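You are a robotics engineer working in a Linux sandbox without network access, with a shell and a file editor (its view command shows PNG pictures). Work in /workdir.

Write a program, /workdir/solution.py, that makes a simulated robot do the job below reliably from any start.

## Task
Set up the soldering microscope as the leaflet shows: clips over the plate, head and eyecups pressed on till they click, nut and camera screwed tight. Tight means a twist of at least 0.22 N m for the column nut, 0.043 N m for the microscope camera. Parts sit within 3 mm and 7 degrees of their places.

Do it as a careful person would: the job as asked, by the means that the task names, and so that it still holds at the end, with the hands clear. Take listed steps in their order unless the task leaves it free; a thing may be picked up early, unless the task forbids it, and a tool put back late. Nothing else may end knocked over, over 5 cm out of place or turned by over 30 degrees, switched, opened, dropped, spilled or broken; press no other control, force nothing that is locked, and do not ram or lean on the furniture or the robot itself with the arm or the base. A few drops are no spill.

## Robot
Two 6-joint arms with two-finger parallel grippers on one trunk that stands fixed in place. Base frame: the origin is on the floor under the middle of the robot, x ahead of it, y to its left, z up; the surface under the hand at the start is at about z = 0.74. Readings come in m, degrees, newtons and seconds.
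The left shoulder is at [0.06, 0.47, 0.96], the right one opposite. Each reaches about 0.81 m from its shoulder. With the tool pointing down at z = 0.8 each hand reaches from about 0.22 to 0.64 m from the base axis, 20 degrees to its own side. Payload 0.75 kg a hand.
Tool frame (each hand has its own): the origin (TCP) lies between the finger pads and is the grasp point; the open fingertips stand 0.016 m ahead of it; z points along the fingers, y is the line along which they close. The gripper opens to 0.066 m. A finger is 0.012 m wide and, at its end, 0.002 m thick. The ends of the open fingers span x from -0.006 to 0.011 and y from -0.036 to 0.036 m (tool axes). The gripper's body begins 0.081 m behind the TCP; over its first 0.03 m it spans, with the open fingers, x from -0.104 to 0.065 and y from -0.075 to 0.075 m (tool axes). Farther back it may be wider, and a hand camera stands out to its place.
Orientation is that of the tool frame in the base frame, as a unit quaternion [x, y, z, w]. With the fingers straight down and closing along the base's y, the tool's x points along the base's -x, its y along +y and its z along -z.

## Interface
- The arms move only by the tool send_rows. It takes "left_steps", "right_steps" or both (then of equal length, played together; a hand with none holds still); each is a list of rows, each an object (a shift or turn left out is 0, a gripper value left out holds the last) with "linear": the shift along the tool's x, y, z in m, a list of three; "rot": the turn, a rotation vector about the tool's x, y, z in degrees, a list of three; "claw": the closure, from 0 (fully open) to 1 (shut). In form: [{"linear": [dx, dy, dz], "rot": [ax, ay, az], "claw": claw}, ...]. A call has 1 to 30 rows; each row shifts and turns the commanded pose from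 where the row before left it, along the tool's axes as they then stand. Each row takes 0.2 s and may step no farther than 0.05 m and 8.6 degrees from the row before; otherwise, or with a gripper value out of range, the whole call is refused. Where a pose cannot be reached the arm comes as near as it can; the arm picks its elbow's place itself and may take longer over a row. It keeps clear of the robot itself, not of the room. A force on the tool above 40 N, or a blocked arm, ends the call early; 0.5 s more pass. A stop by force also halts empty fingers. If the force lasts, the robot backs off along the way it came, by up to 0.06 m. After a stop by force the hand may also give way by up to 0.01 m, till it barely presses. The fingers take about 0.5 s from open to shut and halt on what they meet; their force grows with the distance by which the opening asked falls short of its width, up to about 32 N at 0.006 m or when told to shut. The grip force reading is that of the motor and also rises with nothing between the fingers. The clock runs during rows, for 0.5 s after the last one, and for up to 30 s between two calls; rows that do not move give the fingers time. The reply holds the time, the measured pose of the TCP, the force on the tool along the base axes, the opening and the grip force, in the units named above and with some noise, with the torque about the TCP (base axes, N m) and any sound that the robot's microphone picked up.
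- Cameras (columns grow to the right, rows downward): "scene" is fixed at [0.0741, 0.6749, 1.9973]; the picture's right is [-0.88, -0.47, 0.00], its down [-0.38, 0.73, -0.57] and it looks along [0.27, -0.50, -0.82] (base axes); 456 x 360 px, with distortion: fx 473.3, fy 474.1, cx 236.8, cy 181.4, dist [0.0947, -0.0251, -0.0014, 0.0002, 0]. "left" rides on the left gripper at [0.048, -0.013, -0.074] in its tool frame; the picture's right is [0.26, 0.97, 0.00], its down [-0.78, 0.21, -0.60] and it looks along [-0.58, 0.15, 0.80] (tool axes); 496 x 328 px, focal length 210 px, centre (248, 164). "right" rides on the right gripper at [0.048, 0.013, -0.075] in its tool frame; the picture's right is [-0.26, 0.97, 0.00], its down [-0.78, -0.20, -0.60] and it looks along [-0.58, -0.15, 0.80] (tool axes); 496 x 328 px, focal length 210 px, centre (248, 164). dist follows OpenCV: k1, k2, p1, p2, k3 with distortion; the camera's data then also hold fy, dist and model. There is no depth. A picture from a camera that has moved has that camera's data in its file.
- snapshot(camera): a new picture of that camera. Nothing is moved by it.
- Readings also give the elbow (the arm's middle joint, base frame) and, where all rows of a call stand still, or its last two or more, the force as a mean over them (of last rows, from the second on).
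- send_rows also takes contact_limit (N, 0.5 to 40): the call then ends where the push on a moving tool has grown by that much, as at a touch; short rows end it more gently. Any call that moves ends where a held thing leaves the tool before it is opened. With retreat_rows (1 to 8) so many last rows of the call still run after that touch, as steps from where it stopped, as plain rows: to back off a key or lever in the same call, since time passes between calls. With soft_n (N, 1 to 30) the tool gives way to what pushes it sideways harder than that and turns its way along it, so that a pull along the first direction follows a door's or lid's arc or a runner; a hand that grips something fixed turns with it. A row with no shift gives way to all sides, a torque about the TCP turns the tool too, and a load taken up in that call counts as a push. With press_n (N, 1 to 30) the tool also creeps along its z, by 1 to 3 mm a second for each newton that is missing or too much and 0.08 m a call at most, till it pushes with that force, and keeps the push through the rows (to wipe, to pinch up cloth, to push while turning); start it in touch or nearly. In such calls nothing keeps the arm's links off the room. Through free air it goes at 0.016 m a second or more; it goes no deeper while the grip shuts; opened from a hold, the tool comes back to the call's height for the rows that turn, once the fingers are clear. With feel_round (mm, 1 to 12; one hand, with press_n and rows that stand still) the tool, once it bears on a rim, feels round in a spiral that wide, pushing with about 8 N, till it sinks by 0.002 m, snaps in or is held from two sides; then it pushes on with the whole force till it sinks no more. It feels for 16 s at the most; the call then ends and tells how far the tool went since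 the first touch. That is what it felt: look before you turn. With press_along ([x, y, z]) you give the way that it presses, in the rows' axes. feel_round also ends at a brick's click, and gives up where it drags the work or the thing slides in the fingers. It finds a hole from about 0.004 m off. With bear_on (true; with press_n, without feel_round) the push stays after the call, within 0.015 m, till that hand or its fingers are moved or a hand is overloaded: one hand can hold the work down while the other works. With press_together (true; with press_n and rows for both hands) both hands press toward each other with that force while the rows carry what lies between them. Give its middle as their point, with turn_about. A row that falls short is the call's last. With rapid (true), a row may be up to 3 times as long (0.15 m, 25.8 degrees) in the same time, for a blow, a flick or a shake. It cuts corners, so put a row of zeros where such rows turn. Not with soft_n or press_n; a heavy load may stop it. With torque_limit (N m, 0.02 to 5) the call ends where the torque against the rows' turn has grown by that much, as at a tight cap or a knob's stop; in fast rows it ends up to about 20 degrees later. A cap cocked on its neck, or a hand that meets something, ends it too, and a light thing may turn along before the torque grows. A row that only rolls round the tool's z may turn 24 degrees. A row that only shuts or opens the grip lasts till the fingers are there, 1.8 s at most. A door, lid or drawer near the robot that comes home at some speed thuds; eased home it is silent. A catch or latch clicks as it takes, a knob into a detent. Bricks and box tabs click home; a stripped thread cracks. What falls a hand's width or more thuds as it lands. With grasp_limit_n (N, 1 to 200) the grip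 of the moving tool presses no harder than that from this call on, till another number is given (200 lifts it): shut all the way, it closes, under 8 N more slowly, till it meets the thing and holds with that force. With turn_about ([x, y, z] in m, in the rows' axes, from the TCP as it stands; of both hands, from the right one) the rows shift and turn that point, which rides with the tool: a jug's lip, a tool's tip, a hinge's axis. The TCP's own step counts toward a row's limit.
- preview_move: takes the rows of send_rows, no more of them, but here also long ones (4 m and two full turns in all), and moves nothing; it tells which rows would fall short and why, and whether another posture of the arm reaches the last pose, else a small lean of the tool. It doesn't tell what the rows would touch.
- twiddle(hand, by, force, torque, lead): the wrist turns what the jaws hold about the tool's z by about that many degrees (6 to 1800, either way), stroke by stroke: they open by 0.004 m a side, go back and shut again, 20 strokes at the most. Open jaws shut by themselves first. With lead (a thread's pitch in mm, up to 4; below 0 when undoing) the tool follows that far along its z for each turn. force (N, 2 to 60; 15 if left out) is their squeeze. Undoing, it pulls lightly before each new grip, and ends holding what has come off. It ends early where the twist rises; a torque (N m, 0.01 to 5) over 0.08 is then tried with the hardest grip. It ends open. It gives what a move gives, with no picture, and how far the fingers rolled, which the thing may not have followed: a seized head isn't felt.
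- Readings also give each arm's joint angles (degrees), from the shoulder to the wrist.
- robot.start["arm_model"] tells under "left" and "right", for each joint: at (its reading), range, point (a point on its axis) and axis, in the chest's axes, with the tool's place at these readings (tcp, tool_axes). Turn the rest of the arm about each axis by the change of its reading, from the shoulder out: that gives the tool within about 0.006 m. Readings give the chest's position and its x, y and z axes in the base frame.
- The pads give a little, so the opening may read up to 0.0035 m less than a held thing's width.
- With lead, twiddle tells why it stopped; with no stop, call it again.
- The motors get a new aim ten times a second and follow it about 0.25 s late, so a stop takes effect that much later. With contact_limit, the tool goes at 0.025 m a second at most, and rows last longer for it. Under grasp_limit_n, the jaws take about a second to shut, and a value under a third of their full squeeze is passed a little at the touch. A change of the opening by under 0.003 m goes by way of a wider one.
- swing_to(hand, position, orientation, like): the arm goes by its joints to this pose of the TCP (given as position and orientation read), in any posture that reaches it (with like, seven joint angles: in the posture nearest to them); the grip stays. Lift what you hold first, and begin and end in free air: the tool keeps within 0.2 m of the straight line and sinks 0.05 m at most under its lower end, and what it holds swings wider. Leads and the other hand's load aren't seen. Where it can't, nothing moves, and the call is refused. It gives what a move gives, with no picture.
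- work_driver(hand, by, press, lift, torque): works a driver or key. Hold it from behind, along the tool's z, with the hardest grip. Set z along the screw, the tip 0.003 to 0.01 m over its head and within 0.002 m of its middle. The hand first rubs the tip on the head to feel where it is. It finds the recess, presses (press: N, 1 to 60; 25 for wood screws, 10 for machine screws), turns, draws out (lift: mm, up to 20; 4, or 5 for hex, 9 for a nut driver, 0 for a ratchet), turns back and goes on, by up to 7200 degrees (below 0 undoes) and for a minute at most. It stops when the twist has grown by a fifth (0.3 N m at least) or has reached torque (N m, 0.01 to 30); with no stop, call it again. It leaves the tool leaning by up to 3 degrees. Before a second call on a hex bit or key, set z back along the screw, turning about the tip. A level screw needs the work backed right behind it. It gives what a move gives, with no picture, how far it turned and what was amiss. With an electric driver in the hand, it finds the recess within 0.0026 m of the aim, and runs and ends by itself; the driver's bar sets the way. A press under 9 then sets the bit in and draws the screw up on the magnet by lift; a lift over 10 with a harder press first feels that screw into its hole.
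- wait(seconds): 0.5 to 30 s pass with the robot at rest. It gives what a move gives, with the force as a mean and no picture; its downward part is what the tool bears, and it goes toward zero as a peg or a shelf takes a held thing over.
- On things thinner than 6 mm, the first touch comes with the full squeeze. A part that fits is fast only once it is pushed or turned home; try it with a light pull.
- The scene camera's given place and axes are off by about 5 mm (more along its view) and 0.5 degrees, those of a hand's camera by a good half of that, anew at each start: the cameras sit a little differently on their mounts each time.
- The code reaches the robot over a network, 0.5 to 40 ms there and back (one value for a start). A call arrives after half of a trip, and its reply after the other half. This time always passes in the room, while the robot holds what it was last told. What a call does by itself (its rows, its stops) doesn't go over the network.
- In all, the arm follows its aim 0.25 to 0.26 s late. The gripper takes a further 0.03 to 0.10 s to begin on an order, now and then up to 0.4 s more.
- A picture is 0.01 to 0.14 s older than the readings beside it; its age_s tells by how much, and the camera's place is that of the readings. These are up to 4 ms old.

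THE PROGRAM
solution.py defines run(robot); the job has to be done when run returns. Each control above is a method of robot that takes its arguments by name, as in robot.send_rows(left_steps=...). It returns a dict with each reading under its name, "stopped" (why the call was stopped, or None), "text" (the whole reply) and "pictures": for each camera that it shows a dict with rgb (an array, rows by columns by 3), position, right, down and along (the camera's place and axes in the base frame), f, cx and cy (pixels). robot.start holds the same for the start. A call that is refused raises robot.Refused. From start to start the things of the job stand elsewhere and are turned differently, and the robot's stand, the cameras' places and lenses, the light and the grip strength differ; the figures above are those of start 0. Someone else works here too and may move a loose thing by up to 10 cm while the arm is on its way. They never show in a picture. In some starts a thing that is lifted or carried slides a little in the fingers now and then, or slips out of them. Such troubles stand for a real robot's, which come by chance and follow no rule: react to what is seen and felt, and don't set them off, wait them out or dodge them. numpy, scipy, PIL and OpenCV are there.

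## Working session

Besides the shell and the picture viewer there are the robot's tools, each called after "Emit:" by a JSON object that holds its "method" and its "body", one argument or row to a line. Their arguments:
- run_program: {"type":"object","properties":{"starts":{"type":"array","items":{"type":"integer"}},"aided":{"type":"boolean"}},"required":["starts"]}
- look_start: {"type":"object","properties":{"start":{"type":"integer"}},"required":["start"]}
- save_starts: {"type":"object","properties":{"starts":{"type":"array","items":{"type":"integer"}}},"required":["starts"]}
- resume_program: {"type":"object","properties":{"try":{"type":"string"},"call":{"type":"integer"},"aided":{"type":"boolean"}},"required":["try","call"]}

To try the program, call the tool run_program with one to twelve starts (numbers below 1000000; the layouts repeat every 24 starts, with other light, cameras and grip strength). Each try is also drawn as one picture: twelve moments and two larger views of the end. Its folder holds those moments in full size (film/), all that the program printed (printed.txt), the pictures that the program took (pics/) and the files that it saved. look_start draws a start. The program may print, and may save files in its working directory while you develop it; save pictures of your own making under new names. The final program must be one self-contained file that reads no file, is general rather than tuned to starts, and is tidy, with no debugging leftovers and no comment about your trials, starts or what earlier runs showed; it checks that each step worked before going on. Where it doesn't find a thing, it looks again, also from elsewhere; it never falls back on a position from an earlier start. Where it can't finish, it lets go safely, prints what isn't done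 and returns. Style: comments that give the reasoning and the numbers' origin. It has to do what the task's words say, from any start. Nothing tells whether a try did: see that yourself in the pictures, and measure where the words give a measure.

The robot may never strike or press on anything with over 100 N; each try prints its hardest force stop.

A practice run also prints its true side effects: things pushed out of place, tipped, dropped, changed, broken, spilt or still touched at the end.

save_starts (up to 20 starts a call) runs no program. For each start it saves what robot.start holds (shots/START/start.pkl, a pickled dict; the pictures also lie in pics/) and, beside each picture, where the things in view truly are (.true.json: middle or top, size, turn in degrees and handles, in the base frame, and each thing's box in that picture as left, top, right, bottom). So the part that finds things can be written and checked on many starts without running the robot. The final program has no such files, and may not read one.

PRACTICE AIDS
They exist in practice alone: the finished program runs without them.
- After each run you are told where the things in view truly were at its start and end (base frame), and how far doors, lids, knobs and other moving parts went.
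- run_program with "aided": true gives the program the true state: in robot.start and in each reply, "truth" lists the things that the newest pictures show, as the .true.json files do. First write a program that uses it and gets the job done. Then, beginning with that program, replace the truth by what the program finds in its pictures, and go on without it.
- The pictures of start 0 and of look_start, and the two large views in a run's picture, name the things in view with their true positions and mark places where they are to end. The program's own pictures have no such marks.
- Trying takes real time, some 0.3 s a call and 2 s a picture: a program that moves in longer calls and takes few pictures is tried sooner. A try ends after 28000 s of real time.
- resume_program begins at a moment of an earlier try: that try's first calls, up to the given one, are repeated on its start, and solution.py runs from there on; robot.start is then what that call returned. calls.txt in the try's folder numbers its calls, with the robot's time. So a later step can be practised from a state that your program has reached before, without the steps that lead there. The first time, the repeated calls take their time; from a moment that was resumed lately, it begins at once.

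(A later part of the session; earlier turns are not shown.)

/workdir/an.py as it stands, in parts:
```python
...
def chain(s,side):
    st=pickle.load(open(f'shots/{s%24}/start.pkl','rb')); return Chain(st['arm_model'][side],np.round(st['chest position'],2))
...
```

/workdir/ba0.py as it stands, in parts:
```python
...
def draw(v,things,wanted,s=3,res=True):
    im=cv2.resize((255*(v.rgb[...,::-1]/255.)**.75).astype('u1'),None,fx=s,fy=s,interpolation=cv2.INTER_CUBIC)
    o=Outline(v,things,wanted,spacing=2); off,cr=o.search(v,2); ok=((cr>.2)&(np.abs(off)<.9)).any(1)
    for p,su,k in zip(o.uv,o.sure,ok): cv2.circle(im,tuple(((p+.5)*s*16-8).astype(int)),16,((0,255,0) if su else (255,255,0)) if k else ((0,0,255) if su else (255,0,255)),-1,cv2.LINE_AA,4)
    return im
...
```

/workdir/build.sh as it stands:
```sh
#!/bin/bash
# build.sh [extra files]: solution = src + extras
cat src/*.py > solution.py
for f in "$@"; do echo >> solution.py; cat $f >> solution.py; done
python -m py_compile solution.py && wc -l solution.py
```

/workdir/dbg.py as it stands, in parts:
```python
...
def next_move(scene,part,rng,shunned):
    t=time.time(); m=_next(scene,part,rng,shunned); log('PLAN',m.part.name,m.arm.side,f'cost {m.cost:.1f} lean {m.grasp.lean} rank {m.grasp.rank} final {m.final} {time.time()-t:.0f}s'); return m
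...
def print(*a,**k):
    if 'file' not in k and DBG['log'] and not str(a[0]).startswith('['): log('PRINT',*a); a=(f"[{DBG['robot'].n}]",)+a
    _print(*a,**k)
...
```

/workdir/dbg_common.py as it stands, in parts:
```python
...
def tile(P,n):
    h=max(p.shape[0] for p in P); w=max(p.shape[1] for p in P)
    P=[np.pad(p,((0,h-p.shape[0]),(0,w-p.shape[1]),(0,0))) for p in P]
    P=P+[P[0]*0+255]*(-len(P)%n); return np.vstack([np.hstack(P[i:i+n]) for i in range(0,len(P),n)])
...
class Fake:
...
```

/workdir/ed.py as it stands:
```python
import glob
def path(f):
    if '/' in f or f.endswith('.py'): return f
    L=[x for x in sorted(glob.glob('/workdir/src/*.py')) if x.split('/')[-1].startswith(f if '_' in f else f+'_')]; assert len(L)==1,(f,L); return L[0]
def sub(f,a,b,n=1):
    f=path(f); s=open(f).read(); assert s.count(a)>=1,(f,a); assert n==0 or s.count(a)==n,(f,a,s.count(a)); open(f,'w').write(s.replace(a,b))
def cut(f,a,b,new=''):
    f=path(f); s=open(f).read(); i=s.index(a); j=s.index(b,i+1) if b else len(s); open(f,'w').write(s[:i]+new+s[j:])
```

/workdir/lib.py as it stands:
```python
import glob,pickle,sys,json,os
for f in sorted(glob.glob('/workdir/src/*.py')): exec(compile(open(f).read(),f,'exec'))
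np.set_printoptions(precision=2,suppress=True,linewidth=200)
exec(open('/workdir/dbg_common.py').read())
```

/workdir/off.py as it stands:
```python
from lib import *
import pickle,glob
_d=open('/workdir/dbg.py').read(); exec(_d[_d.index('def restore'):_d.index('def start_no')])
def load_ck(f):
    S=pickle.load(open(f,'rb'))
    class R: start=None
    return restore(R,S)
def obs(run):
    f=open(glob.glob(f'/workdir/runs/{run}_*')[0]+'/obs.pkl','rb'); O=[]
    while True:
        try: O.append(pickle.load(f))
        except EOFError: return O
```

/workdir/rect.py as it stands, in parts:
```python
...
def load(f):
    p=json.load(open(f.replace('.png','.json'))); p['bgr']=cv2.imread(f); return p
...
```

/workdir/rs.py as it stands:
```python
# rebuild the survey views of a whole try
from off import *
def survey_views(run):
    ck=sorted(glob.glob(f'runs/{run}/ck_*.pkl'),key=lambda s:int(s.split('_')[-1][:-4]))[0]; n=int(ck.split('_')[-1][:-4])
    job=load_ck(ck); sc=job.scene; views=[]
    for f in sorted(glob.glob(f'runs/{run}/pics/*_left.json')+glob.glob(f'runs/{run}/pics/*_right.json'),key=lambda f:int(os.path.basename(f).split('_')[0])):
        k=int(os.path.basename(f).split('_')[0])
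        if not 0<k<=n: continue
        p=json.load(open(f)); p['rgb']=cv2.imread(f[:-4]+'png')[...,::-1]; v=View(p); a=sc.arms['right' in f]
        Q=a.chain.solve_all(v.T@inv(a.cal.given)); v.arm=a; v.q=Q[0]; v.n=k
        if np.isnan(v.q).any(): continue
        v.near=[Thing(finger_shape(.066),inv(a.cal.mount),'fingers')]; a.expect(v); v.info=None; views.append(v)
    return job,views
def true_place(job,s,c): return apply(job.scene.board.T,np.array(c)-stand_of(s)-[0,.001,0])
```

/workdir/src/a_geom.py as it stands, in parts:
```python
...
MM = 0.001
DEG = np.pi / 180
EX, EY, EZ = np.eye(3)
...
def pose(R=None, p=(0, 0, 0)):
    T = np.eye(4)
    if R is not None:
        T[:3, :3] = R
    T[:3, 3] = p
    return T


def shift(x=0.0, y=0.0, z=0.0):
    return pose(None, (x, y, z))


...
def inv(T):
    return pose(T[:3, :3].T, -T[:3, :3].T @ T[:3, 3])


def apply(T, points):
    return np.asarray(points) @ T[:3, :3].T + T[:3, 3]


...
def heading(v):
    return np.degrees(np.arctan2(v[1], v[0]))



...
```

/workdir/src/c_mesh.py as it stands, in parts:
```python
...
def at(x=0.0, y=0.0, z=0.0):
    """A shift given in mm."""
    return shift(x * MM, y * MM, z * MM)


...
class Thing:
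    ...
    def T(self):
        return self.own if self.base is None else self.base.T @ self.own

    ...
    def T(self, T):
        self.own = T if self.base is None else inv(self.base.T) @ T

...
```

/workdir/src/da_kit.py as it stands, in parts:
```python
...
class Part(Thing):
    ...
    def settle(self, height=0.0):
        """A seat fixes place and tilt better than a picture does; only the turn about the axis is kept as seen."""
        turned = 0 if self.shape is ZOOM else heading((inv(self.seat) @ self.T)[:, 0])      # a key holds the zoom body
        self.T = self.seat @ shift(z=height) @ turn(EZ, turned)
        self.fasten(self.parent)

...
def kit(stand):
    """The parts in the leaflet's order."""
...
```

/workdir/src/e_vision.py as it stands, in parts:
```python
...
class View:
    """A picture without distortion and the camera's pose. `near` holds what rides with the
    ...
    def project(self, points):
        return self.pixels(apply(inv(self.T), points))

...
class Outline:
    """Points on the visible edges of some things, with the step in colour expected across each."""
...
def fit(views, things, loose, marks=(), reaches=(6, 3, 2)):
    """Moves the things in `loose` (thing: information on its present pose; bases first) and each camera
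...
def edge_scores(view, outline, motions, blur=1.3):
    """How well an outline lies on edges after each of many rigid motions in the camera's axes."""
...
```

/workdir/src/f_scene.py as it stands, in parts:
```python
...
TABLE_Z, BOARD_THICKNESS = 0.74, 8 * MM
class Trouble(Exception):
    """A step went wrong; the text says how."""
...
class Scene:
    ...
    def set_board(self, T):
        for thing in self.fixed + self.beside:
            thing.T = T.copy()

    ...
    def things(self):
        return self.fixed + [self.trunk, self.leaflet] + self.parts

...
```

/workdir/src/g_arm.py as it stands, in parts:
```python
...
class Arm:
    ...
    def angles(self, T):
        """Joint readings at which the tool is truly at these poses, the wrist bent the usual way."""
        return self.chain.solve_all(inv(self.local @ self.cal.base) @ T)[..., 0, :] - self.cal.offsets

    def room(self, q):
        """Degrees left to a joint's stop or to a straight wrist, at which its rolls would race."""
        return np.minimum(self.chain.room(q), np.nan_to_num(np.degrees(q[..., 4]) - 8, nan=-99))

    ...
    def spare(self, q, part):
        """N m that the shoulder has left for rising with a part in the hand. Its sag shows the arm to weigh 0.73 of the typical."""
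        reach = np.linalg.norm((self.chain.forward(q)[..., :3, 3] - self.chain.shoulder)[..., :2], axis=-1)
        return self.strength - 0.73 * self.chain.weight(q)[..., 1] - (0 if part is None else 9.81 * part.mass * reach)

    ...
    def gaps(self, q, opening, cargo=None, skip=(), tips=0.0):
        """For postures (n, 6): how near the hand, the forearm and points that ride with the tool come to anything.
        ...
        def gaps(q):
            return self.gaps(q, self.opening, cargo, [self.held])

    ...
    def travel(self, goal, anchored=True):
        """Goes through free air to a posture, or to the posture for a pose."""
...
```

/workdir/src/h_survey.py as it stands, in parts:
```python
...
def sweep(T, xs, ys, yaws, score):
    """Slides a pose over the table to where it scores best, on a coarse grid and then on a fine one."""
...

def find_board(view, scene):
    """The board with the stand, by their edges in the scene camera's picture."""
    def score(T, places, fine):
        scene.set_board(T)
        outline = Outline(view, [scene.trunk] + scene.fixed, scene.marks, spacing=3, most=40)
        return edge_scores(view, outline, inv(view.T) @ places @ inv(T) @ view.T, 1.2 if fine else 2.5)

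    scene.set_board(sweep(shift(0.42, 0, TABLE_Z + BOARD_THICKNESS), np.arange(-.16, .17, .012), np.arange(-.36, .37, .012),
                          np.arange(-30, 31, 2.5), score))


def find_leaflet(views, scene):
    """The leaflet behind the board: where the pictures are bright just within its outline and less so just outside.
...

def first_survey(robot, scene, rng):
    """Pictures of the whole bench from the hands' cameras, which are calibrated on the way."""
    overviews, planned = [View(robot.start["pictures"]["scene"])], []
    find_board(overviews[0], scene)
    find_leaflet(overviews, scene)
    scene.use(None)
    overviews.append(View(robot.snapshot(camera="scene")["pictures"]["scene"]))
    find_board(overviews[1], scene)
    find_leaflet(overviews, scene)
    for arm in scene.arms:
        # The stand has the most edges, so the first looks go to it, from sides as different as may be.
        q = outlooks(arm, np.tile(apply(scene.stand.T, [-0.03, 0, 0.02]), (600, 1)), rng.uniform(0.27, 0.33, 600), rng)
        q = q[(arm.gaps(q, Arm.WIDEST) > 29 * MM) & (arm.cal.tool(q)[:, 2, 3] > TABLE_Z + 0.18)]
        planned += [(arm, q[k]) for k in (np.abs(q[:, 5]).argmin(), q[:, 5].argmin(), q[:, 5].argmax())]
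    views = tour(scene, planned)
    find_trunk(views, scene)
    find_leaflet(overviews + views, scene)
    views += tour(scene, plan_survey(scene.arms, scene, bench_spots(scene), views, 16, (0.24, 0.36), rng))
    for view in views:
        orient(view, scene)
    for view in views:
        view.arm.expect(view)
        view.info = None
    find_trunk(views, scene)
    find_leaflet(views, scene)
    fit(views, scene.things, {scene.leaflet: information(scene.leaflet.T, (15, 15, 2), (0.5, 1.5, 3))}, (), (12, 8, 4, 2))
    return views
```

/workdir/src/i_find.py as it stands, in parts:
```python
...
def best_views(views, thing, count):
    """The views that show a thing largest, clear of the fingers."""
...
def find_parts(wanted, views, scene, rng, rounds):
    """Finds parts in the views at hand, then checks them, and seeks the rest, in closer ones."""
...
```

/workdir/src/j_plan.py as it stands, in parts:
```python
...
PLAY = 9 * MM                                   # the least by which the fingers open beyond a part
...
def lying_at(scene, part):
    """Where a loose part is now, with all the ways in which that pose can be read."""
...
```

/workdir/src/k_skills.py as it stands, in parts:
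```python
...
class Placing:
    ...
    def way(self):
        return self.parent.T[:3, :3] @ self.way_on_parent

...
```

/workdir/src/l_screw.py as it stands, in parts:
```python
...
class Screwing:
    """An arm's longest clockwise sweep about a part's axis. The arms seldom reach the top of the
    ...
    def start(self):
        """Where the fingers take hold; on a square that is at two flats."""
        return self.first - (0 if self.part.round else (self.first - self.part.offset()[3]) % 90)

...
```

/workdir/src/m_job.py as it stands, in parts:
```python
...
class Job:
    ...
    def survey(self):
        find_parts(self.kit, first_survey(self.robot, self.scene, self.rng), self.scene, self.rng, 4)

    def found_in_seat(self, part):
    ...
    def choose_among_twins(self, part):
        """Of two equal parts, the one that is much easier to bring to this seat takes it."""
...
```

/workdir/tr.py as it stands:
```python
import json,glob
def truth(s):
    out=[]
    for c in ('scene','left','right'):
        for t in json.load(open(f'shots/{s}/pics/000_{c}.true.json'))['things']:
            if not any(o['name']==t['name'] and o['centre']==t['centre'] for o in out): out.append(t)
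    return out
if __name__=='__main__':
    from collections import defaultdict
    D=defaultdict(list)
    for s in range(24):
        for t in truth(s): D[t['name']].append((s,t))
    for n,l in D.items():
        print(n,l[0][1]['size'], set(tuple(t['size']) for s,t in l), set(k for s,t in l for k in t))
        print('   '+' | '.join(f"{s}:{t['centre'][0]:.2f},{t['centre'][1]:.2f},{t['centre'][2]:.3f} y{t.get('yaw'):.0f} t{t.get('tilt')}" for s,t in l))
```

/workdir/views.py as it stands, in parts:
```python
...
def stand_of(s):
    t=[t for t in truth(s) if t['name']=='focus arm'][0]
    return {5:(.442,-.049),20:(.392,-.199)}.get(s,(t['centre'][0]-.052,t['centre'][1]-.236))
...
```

View /workdir/v/a.jpg

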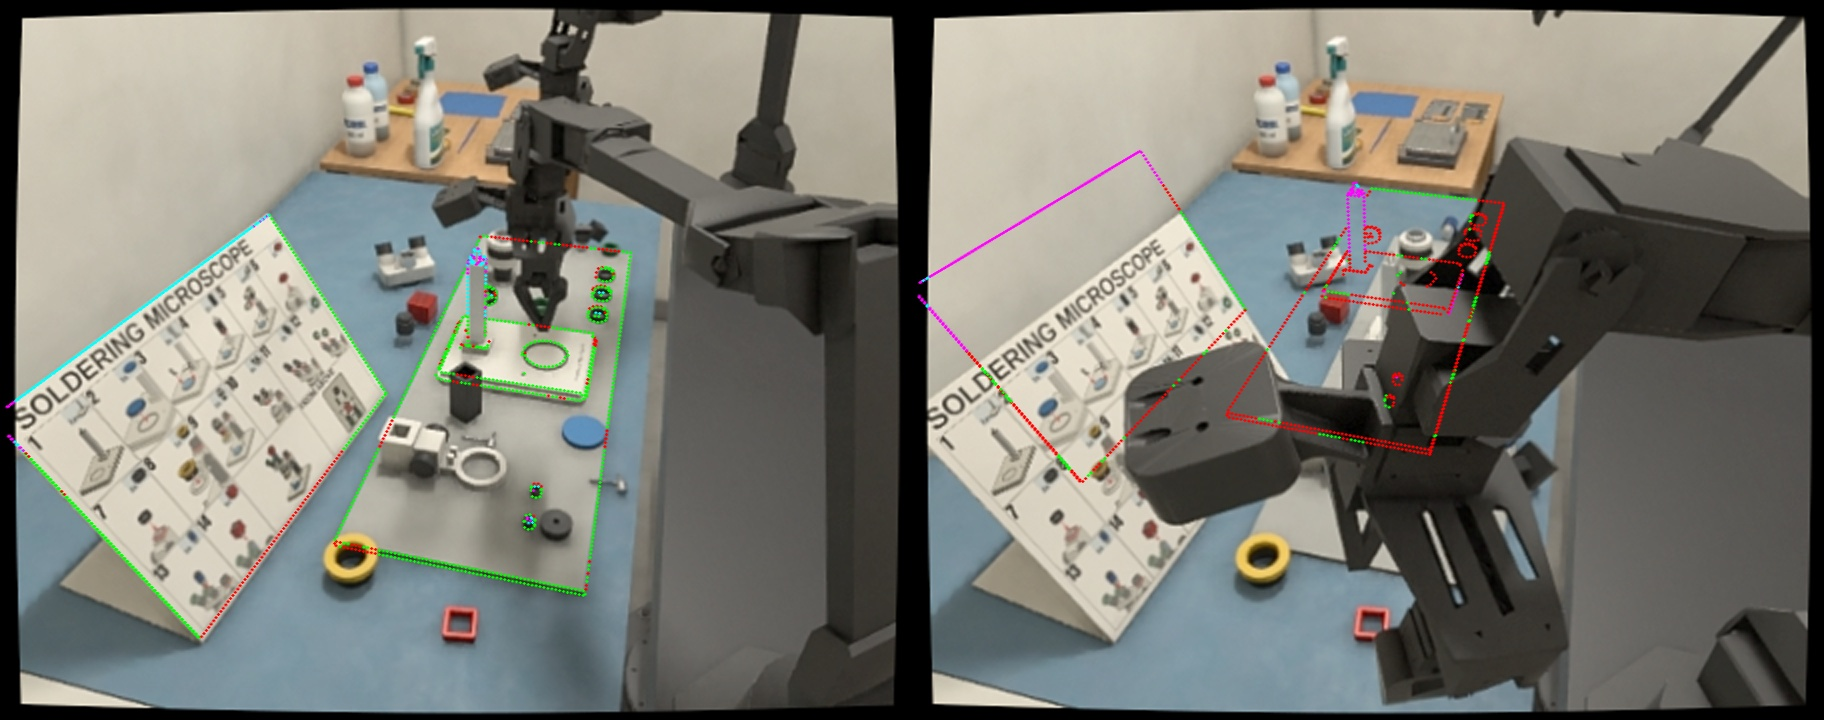

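```bash
cd /workdir; cat > e.py <<'E'
from ed import *
sub('h_sur','''def find_board(view, scene):
    """The board with the stand, by their edges in the scene camera's picture."""
    def score(T, places, fine):
        scene.set_board(T)
        outline = Outline(view, [scene.trunk] + scene.fixed, scene.marks, spacing=3, most=40)
        return edge_scores(view, outline, inv(view.T) @ places @ inv(T) @ view.T, 1.2 if fine else 2.5)

    scene.set_board(sweep(shift(0.42, 0, TABLE_Z + BOARD_THICKNESS), np.arange(-.16, .17, .012), np.arange(-.36, .37, .012),
                          np.arange(-30, 31, 2.5), score))
''','''def find_board(views, scene):
    """The board with the stand, by their edges in the scene camera's pictures; an arm may hide them in any one.
    Returns the share of those edges that the best picture shows."""
    def score(T, places, fine):
        scene.set_board(T)
        outline = Outline(views[0], [scene.trunk] + scene.fixed, scene.marks, spacing=3, most=40)
        motions = inv(views[0].T) @ places @ inv(T) @ views[0].T
        return sum(np.maximum(edge_scores(view, outline, motions, 1.2 if fine else 2.5), 0) ** 2 for view in views)

    scene.set_board(sweep(shift(0.42, 0, TABLE_Z + BOARD_THICKNESS), np.arange(-.16, .17, .012), np.arange(-.36, .37, .012),
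                          np.arange(-30, 31, 2.5), score))
    found = [np.array(list(fit([view], scene.things, {}, scene.marks, (2,)).values())) for view in views]
    return max(np.average(one[:, 0], weights=one[:, 1] + 1) for one in found)
''')
sub('h_sur','find_board(overviews[0], scene)','find_board(overviews, scene)')
sub('h_sur','find_board(overviews[1], scene)','find_board(overviews, scene)')
E
python e.py; cat > t51.py <<'E'
from off import *
for run in sys.argv[1:]:
    s=int(run.split('start')[1]); P=[]
    job=Job(Fake(s%24)); sc=job.scene; ov=[]
    for f in sorted(glob.glob(f'{run}/pics/*_scene.json')):
        p=json.load(open(f)); p['rgb']=cv2.imread(f[:-4]+'png')[...,::-1]; ov.append(View(p))
    out=run[5:]
    for vs in (ov[:1],ov[1:],ov):
        sh=find_board(vs,sc); out+=f' | {sh:.2f} {(sc.board.T[:2,3]-stand_of(s)[:2])/MM} {heading(sc.board.T[:3,0]):.1f}'
    find_leaflet(ov,sc); L=inv(sc.board.T)@sc.leaflet.T; print(out,(L[:2,3]/MM).round(),round(heading(L[:3,0])))
E
python t51.py runs/052_* runs/051_* runs/050_start1? runs/049_* runs/047_start7 runs/047_start16
```

```text
052_start0 | 0.65 [-11.   3.] 0.0 | 0.85 [-11.   3.] 0.0 | 0.85 [-11.   3.] 0.0 [191. 326.] -4
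052_start11 | 0.87 [-2. -2.] 0.0 | 0.68 [-2. -5.] -0.6 | 0.87 [-2. -2.] 0.0 [210. 330.] -8
052_start13 | 0.77 [14. -3.] 0.0 | 0.80 [14. -3.] 0.0 | 0.80 [14. -3.] 0.0 [161. 311.] 4
052_start14 | 0.66 [ 9. -6.] 0.6 | 0.55 [ 6. -3.] 0.0 | 0.70 [ 6. -3.] 0.0 [210. 300.] 5
052_start18 | 0.53 [  9. -11.] 0.0 | 0.73 [ 9. -8.] 0.0 | 0.72 [  9. -11.] 0.0 [218. 263.] 4
052_start19 | 0.81 [6. 1.] 0.0 | 0.16 [ 108. -197.] -1.2 | 0.81 [6. 1.] 0.0 [206. 315.] -8
052_start2 | 0.37 [  0. -12.] 0.0 | 0.32 [  0. -12.] 0.0 | 0.37 [  0. -12.] 0.0 [188. 323.] 8
052_start22 | 0.63 [ 8. -2.] 0.0 | 0.73 [ 8. -5.] 0.0 | 0.73 [ 8. -5.] 0.0 [210. 308.] -7
052_start23 | 0.65 [-9.  8.] 0.0 | 0.64 [-9.  8.] 0.0 | 0.65 [-9.  8.] 0.0 [210. 330.] -1
052_start3 | 0.54 [ 9. -3.] 0.0 | 0.69 [ 9. -3.] 0.0 | 0.69 [ 9. -3.] 0.0 [176. 315.] 9
052_start4 | 0.57 [-9. 24.] 0.0 | 0.44 [-9. 21.] -0.6 | 0.57 [-9. 24.] 0.0 [210. 296.] 4
052_start9 | 0.80 [-3. 13.] 0.6 | 0.76 [-3. 13.] 0.6 | 0.80 [-3. 13.] 0.6 [248. 314.] -4
051_start1 | 0.59 [14. -8.] 0.0 | 0.76 [14. -8.] 0.0 | 0.76 [14. -8.] 0.0 [202. 323.] -3
051_start12 | 0.56 [-3. -9.] 0.0 | 0.42 [ 0. -9.] -0.6 | 0.49 [ 0. -9.] -0.6 [180. 326.] 6
051_start5 | 0.57 [-9. -6.] -0.6 | 0.90 [-9. -6.] -0.6 | 0.90 [-9. -6.] -0.6 [176. 292.] -1
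051_start6 | 0.60 [3. 9.] 0.0 | 0.68 [6. 9.] 0.0 | 0.68 [6. 9.] 0.0 [206. 341.] -7
050_start10 | 0.49 [ 0. -4.] 0.0 | 0.84 [-3. -4.] 0.0 | 0.74 [ 0. -4.] 0.0 [187. 293.] 1
050_start15 | 0.65 [-24.  -1.] -0.6 | 0.52 [-24.  -4.] -0.6 | 0.65 [-24.  -1.] -0.6 [188. 285.] 1
050_start17 | 0.63 [12.  6.] 0.6 | 0.40 [12.  9.] 0.6 | 0.63 [12.  6.] 0.6 [184. 334.] 0
049_start15 | 0.65 [-24.  -1.] -0.6 | 0.52 [-24.  -4.] -0.6 | 0.65 [-24.  -1.] -0.6 [188. 285.] 1
049_start20 | 0.70 [-9. 11.] 0.0 | 0.73 [-12.  11.] 0.6 | 0.73 [-12.  11.] 0.6 [206. 303.] -5
049_start21 | 0.47 [-12.   0.] 0.0 | 0.64 [-12.   3.] 0.0 | 0.56 [-12.   0.] -0.6 [187. 330.] -1
049_start8 | 0.82 [-4. -6.] -0.6 | 0.83 [-4. -6.] -0.6 | 0.83 [-4. -6.] -0.6 [213. 338.] -4
047_start7 | 0.80 [-14.  -5.] -0.6 | 0.49 [-14.  -5.] -0.6 | 0.80 [-14.  -5.] -0.6 [206. 312.] -5
047_start16 | 0.57 [-3. -1.] 0.0 | 0.60 [-3. -1.] 0.0 | 0.60 [-3. -1.] 0.0 [184. 341.] -1
```

```bash
cd /workdir; grep -n "def first_survey" -A 14 src/h_survey.py; cat > e.py <<'E'
from ed import *
cut('h_sur','def first_survey(','    for arm in scene.arms:\n        # The stand has','''def overview(robot, scene):
    """Places board and leaflet by the scene camera, with the arms in other postures until the board shows.
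    A board that is in sight shows a third of its edges at least, one fitted to an arm half of that."""
    views = [View(robot.start["pictures"]["scene"])]
    find_board(views, scene)
    find_leaflet(views, scene)
    for swing in (0, 35, 70):
        for arm in scene.arms:
            arm.travel(arm.parking + np.r_[np.sign(arm.parking[0]) * swing * DEG, np.zeros(5)])
        views.append(View(robot.snapshot(camera="scene")["pictures"]["scene"]))
        if find_board(views, scene) > 0.3:
            find_leaflet(views, scene)
            return views
    raise Trouble("the stand is nowhere to be seen")


def first_survey(robot, scene, rng):
    """Pictures of the whole bench from the hands' cameras, which are calibrated on the way."""
    overviews, planned = overview(robot, scene), []
''')
sub('m_job','''        find_parts(self.kit, first_survey(self.robot, self.scene, self.rng), self.scene, self.rng, 4)
''','''        """Finds stand and parts; a part that is missed now is sought when its turn comes."""
        for last in (False, False, True):
            try:
                return find_parts(self.kit, first_survey(self.robot, self.scene, self.rng), self.scene, self.rng, 4)
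            except Trouble as trouble:
                if last:
                    raise
                print(f"Looking again: {trouble}.")
''')
E
python e.py; ./build.sh
cat > t52.py <<'E'
# dry-run the planner from the survey checkpoints
from off import *
CK={}
for d in sorted(glob.glob('runs/04[4-9]_*')+glob.glob('runs/05*_start*')):
    L=sorted(glob.glob(d+'/ck_*.pkl'),key=lambda f:int(f.split('_')[-1][:-4]))
    if not L: continue
    S=pickle.load(open(L[0],'rb'))
    if S['n']<150 and all(p['inscene'] and not p['mounted'] for p in S['parts']): CK[int(d.split('start')[1].split('_')[0])%24]=L[0]
def dry(job,first=0,last=16):
    sc=job.scene; out=[]
    for p in job.kit[first:last]:
        if p.mounted: continue
        t=time.time(); o=[]; job.choose_among_twins(p)
        for k in range(6):
            try: m=next_move(sc,p,job.rng,[])
            except Trouble as e: o.append('NONE'); break
            o.append(f"{m.arm.side[0]}{m.cost:.0f}/{m.grasp.lean}"+('' if m.part is p else '('+m.part.name+')')); m.part.T=m.target.T@m.given
            if m.final: break
        p.T=p.seat; p.settle()
        if p.tight:
            b=max((Screwing(a,p) for a in sc.arms),key=lambda s:s.merit)
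            if b.merit<45: o.append(f'screw {b.merit:.0f}'); o.append('')
        if len(o)>1 or o[0]=='NONE' or m.cost>12: out.append(f"{p.name.split()[-1]}: "+'>'.join(o))
    return out
if __name__=='__main__':
    for s in map(int,sys.argv[1:]):
        if s not in CK: print(s,'no checkpoint'); continue
        t=time.time(); print(s,'; '.join(dry(load_ck(CK[s]))),f'[{time.time()-t:.0f}s]',flush=True)
E
export OMP_NUM_THREADS=1 OPENBLAS_NUM_THREADS=1; (python t52.py 0 1 2 3 4 5 6 7 8 9 10 11 > v/dry_a.txt 2>&1 &) ; timeout 560 python t52.py 12 13 14 15 16 17 18 19 20 21 22 23 > v/dry_b.txt 2>&1; cat v/dry_a.txt v/dry_b.txt
```

```text
156:def first_survey(robot, scene, rng):
157-    """Pictures of the whole bench from the hands' cameras, which are calibrated on the way."""
158-    overviews, planned = [View(robot.start["pictures"]["scene"])], []
159-    find_board(overviews, scene)
160-    find_leaflet(overviews, scene)
161-    scene.use(None)
162-    overviews.append(View(robot.snapshot(camera="scene")["pictures"]["scene"]))
163-    find_board(overviews, scene)
164-    find_leaflet(overviews, scene)
165-    for arm in scene.arms:
166-        # The stand has the most edges, so the first looks go to it, from sides as different as may be.
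167-        q = outlooks(arm, np.tile(apply(scene.stand.T, [-0.03, 0, 0.02]), (600, 1)), rng.uniform(0.27, 0.33, 600), rng)
168-        q = q[(arm.gaps(q, Arm.WIDEST) > 29 * MM) & (arm.cal.tool(q)[:, 2, 3] > TABLE_Z + 0.18)]
169-        planned += [(arm, q[k]) for k in (np.abs(q[:, 5]).argmin(), q[:, 5].argmin(), q[:, 5].argmax())]
170-    views = tour(scene, planned)
2628 solution.py
0 clip: r7/-50>r0/0; spacer: l0/0>r2/30; arm: l2/20>l2/30>l2/-20>r5/30>r1/-10 [41s]
1 clip: l4/-40>l0/0; clip: l10/-50>l0/0 [27s]
2 clip: l5/-50>l1/0; clip: l7/-50>r0/0; camera: r1/-20>screw 41> [31s]
3 clip: l6/-60>r5/-50>r0/0; camera: r1/-20>screw 41> [32s]
4 clip: l4/90>l4/45; clip: r7/50>r0/0; collar: r0/0>r3/-20; camera: r3/-40>screw 41> [37s]
5 clip: l4/-90>l6/50; clip: l7/-120>l7/60>r0/0; arm: NONE; camera: r1/-20>screw 41> [34s]
6 clip: l5/-105>r5/-50>r0/0; collar: NONE; body: r8/120>r5/-75; camera: r1/-20>screw 41> [28s]
7 clip: l5/-50>r1/20; head: r2/30>r2/30 [21s]
8 clip: l5/50>l0/0; clip: l4/-90>l5/-50>l0/0; spacer: l0/10>l2/30 [38s]
9 clip: l4/90>l7/60; clip: l4/90>l6/-50>r1/10 [31s]
12 clip: l8/-50>r1/0; eyecup: r95/60; camera: r1/-20>screw 41> [28s]
13 clip: l6/-90>l5/50>l0/0; clip: l7/-105>l6/-50>l0/0; camera: r2/30>l1/20 [52s]
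14 clip: l3/-90>l4/45; clip: NONE; collar: NONE; camera: r2/-20>screw 41> [21s]
15 clip: l4/-90>l7/50; clip: l7/60>l7/-50>l0/0; body: r3/30(microscope head)>r10/-120>r3/40>r2/-30 [53s]
16 clip: l3/-90>r7/-50>r0/0 [36s]
17 clip: l3/-90>l5/-40; clip: l4/90>l6/-50>r0/0; body: r9/135>l3/-30; camera: r2/-20>screw 41> [42s]
18 clip: l6/-105>l7/-50>r1/-10 [24s]
19 no checkpoint
20 clip: r5/-40>r0/0; nut: l0/0>r0/0 [26s]
21 clip: l8/60>r0/0; body: r4/-40>r1/10; eyepiece: r5/135>r3/-50; camera: r5/40>screw 41> [30s]
22 clip: l3/-90>l8/50; clip: l8/-50>l0/0; spacer: l2/10>l2/30 [31s]
23 clip: l7/-50>l0/0 [18s]
```

```bash
cd /workdir; tail -2 v/dry_a.txt; cat > t53.py <<'E'
# why is there no grasp?
from t52 import *
s,k=int(sys.argv[1]),int(sys.argv[2]); job=load_ck(CK[s]); sc=job.scene
for p in job.kit[:k]:
    job.choose_among_twins(p); p.T=p.seat; p.settle()
p=job.kit[k]; job.choose_among_twins(p)
print(p.name,'board frame',apply(inv(sc.board.T),p.middle)/MM,'axis',p.T[:3,2],'x',p.T[:3,0],'leaflet',(inv(sc.board.T)@sc.leaflet.T)[:3,3]/MM)
here=lying_at(sc,p)
for arm in sc.arms:
    tools=(here.T@here.variants@np.array([g.T for g in p.grasps])[:,None]); idx=np.repeat(np.arange(len(p.grasps)),tools.shape[1]); tools=tools.reshape(-1,4,4)
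    along=[pose(None,EZ*here.run*u)@tools for u in (.35,1)]
    q=arm.angles(np.array([tools,tools@at(z=-20),tools@at(z=-45),*along])); room=arm.room(q).min(0); ok=np.flatnonzero((room>3)&(tools[:,2,2]<.1))
    print(arm.side,'dist',np.linalg.norm(p.middle-arm.chain.shoulder).round(3),'reachable',len(ok),'of',len(tools),'best room',room.max().round(1))
    if not len(ok): continue
    op=min(p.width+PLAY,.066); G=np.min([arm.gaps(q[j,ok],op,skip=[p],tips=2*MM)-a*MM for j,a in enumerate([0,3,6,0,4])],0)
    for i in np.argsort(-G)[:4]:
        g=p.grasps[idx[ok[i]]]; allt=sc.things[1:]+sc.beside
        who={}
        for t in allt:
            if t is p: continue
            d=min(arm.gaps(q[j,ok[i]][None],op,skip=[x for x in allt+[sc.table] if x is not t],tips=2*MM)[0] for j in range(5))
            if d<8*MM: who[t.name]=round(d/MM,1)
        print('   lean',g.lean,'rank',g.rank,'dir',tools[ok[i],:3,2],'room',room[ok[i]].round(0),'gap',(G[i]/MM).round(1),'spare',arm.spare(q[0,ok[i]],p).round(1),who)
E
for a in "5 4" "6 5" "14 2" "14 5" "12 12" "12 13"; do python t53.py $a; done
```

```text
9 clip: l4/90>l7/60; clip: l4/90>l6/-50>r1/10 [31s]
10 clip: r5/105>r5/60; clip: l4/90>r6/-45>r0/0; spacer: l0/0>r2/30; arm: l5/-40>r5/-10; collar: l0/0>r1/0; nut: l0/0>r0/0 [48s]
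focus arm board frame [225.41  21.71  21.83] axis [0.05 0.01 1.  ] x [-0.99  0.13  0.05] leaflet [169.2  293.34  -3.32]
left dist 0.739 reachable 31 of 124 best room 11.1
   lean -30 rank 2 dir [ 0.45 -0.07 -0.89] room 4.0 gap -12.7 spare -0.4 {'stand': np.float64(-6.7), 'long spacer': np.float64(1.4)}
   lean 40 rank 0 dir [ 0.6  -0.09 -0.79] room 7.0 gap -16.1 spare -0.4 {'stand': np.float64(-10.1), 'long spacer': np.float64(-3.3)}
   lean -40 rank 0 dir [ 0.6  -0.09 -0.79] room 8.0 gap -20.8 spare -0.3 {'stand': np.float64(-14.8), 'long spacer': np.float64(-0.8)}
   lean 40 rank 1 dir [ 0.6  -0.09 -0.79] room 8.0 gap -20.9 spare -0.4 {'stand': np.float64(-14.9), 'long spacer': np.float64(-2.7)}
right dist 0.755 reachable 0 of 124 best room -99.0
red collar board frame [191.78  73.28  -1.96] axis [-0.01  0.    1.  ] x [-0.89 -0.45 -0.  ] leaflet [202.48 340.91  -2.78]
left dist 0.69 reachable 42 of 480 best room 13.8
   lean 45 rank 1 dir [ 0.32 -0.63 -0.7 ] room 14.0 gap -5.5 spare 1.3 {'leaflet': np.float64(-5.5)}
   lean -45 rank 1 dir [ 0.32 -0.63 -0.7 ] room 14.0 gap -5.6 spare 1.5 {'board': np.float64(-2.0), 'leaflet': np.float64(-5.6)}
   lean -40 rank 1 dir [ 0.3  -0.57 -0.76] room 13.0 gap -5.7 spare 1.4 {'leaflet': np.float64(-5.7)}
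   lean 40 rank 1 dir [ 0.3  -0.57 -0.76] room 13.0 gap -5.9 spare 1.2 {'leaflet': np.float64(-5.9)}
right dist 0.795 reachable 0 of 480 best room -7.4
stage clip board frame [-137.55  203.14    8.45] axis [-0.13  0.99  0.03] x [0.77 0.08 0.63] leaflet [208.39 300.44  -3.29]
left dist 0.393 reachable 278 of 882 best room 39.2
   lean -90 rank 1 dir [-0.11  0.02 -0.99] room 31.0 gap -2.1 spare 3.6 {'board': np.float64(-1.5), 'trunk': np.float64(-2.1)}
   lean 75 rank 0 dir [-0.31 -0.27 -0.91] room 31.0 gap -3.0 spare 4.2 {'board': np.float64(-3.0)}
   lean 60 rank 0 dir [-0.24 -0.51 -0.83] room 29.0 gap -3.2 spare 4.5 {'board': np.float64(-3.2), 'trunk': np.float64(1.1)}
   lean -60 rank 0 dir [-0.24 -0.51 -0.83] room 29.0 gap -3.5 spare 4.3 {'board': np.float64(-3.5), 'trunk': np.float64(3.7)}
right dist 0.728 reachable 22 of 882 best room 8.9
   lean 135 rank 1 dir [-0.17  0.72 -0.68] room 5.0 gap -7.2 spare 0.9 {'board': np.float64(-3.7), 'stand': np.float64(4.3), 'trunk': np.float64(-3.8)}
   lean -135 rank 1 dir [-0.17  0.72 -0.68] room 5.0 gap -13.6 spare 1.1 {'board': np.float64(-12.5), 'stand': np.float64(-10.6), 'trunk': np.float64(-3.7)}
   lean 150 rank 1 dir [-0.16  0.87 -0.47] room 5.0 gap -14.5 spare 1.1 {'board': np.float64(-14.5), 'stand': np.float64(-7.0), 'trunk': np.float64(-3.9)}
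   lean 150 rank 1 dir [-0.04  0.89 -0.46] room 8.0 gap -24.3 spare 1.3 {'board': np.float64(-16.1), 'stand': np.float64(-0.1), 'trunk': np.float64(-20.0)}
red collar board frame [184.74  30.27  -2.16] axis [-0. -0.  1.] x [-0.38 -0.93 -0.  ] leaflet [208.39 300.44  -3.29]
left dist 0.718 reachable 40 of 480 best room 11.4
   lean 150 rank 1 dir [ 0.47 -0.19 -0.86] room 5.0 gap -20.0 spare 1.0 {'stand': np.float64(-11.7), 'long spacer': np.float64(-10.0), 'focus arm': np.float64(-14.0)}
   lean 150 rank 0 dir [ 0.47 -0.19 -0.86] room 5.0 gap -20.7 spare 1.0 {'stand': np.float64(-11.2), 'long spacer': np.float64(-9.4), 'focus arm': np.float64(-14.7)}
   lean -30 rank 0 dir [ 0.47 -0.19 -0.86] room 6.0 gap -22.4 spare 1.0 {'stand': np.float64(-11.2), 'long spacer': np.float64(-7.6), 'focus arm': np.float64(-16.4)}
   lean -150 rank 1 dir [ 0.47 -0.19 -0.86] room 4.0 gap -23.0 spare 0.7 {'stand': np.float64(-6.9), 'long spacer': np.float64(-7.0), 'focus arm': np.float64(-17.0)}
right dist 0.753 reachable 0 of 480 best room 0.3
eyecup board frame [-141.08 -135.37    7.95] axis [-0.  0.  1.] x [-0.57  0.82 -0.  ] leaflet [182.26 324.62  -3.04]
left dist 0.673 reachable 189 of 1440 best room 17.8
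   lean -30 rank 1 dir [-0.09 -0.49 -0.87] room 15.0 gap -0.4 spare 1.4 {'holders': np.float64(1.6), 'trunk': np.float64(-0.4), 'microscope head': np.float64(7.4), 'eyepiece': np.float64(5.8)}
   lean -30 rank 0 dir [-0.09 -0.49 -0.87] room 15.0 gap -1.3 spare 1.4 {'holders': np.float64(1.1), 'trunk': np.float64(-1.3), 'eyepiece': np.float64(6.6)}
   lean 40 rank 0 dir [-0.12 -0.63 -0.76] room 17.0 gap -1.9 spare 1.4 {'holders': np.float64(1.1), 'trunk': np.float64(-0.5), 'focus arm': np.float64(4.1), 'microscope head': np.float64(4.3), 'eyepiece': np.float64(4.8)}
   lean 20 rank 0 dir [-0.06 -0.34 -0.94] room 9.0 gap -3.0 spare 0.9 {'holders': np.float64(1.1), 'trunk': np.float64(-0.6), 'eyepiece': np.float64(3.0)}
right dist 0.43 reachable 695 of 1440 best room 39.2
   lean 0 rank 1 dir [ 0. -0. -1.] room 30.0 gap 13.6 spare 3.4 {}
   lean 0 rank 1 dir [ 0. -0. -1.] room 30.0 gap 13.5 spare 3.4 {}
   lean 0 rank 1 dir [ 0. -0. -1.] room 30.0 gap 13.5 spare 3.4 {}
   lean -10 rank 1 dir [-0.13  0.11 -0.99] room 29.0 gap 12.8 spare 3.4 {}
eyecup board frame [154.5   -4.01   5.07] axis [ 0.37 -0.01  0.93] x [-0.18 -0.98  0.06] leaflet [182.26 324.62  -3.04]
left dist 0.717 reachable 69 of 1440 best room 10.4
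   lean -50 rank 1 dir [ 0.1  -0.67 -0.74] room 5.0 gap -6.2 spare 1.0 {'long spacer': np.float64(4.6), 'focus arm': np.float64(-2.2)}
   lean 60 rank 1 dir [ 0.2  -0.76 -0.62] room 8.0 gap -6.8 spare 1.0 {'stand': np.float64(2.7), 'long spacer': np.float64(4.6), 'focus arm': np.float64(-2.8)}
   lean -50 rank 0 dir [ 0.1  -0.67 -0.74] room 4.0 gap -7.0 spare 1.0 {'long spacer': np.float64(3.8), 'focus arm': np.float64(-3.0)}
   lean 60 rank 0 dir [ 0.2  -0.76 -0.62] room 7.0 gap -7.6 spare 1.0 {'stand': np.float64(0.7), 'long spacer': np.float64(3.8), 'focus arm': np.float64(-3.6)}
right dist 0.698 reachable 84 of 1440 best room 12.2
   lean 60 rank 1 dir [ 0.05  0.84 -0.55] room 4.0 gap 1.5 spare 1.0 {'board': np.float64(1.5)}
   lean 60 rank 0 dir [ 0.05  0.84 -0.55] room 4.0 gap -0.4 spare 1.0 {'board': np.float64(-0.4)}
   lean 60 rank 1 dir [ 0.24  0.74 -0.62] room 11.0 gap -2.4 spare 1.2 {'stand': np.float64(6.5), 'focus arm': np.float64(1.6)}
   lean 60 rank 0 dir [ 0.24  0.74 -0.62] room 11.0 gap -3.2 spare 1.2 {'stand': np.float64(4.6), 'long spacer': np.float64(7.6), 'focus arm': np.float64(0.8)}
```

```bash
cd /workdir; tail -1 v/dry_a.txt; cat > t54.py <<'E'
# close crops of one part in the survey views
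from rs import *
run,k=sys.argv[1],int(sys.argv[2]); job,views=survey_views(run); sc=job.scene; p=job.kit[k]; P=[]
print(p.name,apply(inv(sc.board.T),p.middle)/MM,p.T[:3,2],p.T[:3,0])
for v in best_views(views,p,6):
    c=v.project(p.middle); r=int(v.f*p.shape.radius*1.5/np.linalg.norm(v.T[:3,3]-p.middle)); s=6
    for w in ([],[p]):
        im=np.pad(draw(v,sc.things,w,s),((600,600),(600,600),(0,0))); x,y=(c*s+600).astype(int)
        P.append(cv2.resize(im[y-r*s:y+r*s,x-r*s:x+r*s],(300,300),interpolation=cv2.INTER_AREA))
cv2.imwrite('v/a.jpg',tile(P,4))
E
python t54.py 052_start14 2; python -c "
from tr import truth
print([x for x in truth(14) if 'clip' in x['name']])"
```

```text
11 clip: l3/-90>l4/-50>r2/20; body: r11/-50>r2/30; eyecup: NONE [33s]
stage clip [-137.55  203.14    8.45] [-0.13  0.99  0.03] [0.77 0.08 0.63]
[{'name': 'stage clip', 'centre': [0.254, 0.204, 0.757], 'size': [0.013, 0.048, 0.032], 'yaw': 6.0, 'tilt': 90, 'foot_top_z': [0.737, 0.776], 'box': [260, 232, 278, 247]}, {'name': 'stage clip', 'centre': [0.293, 0.311, 0.753], 'size': [0.013, 0.048, 0.032], 'yaw': -107.0, 'tilt': 90, 'foot_top_z': [0.745, 0.761], 'box': [237, 261, 253, 280]}]
```

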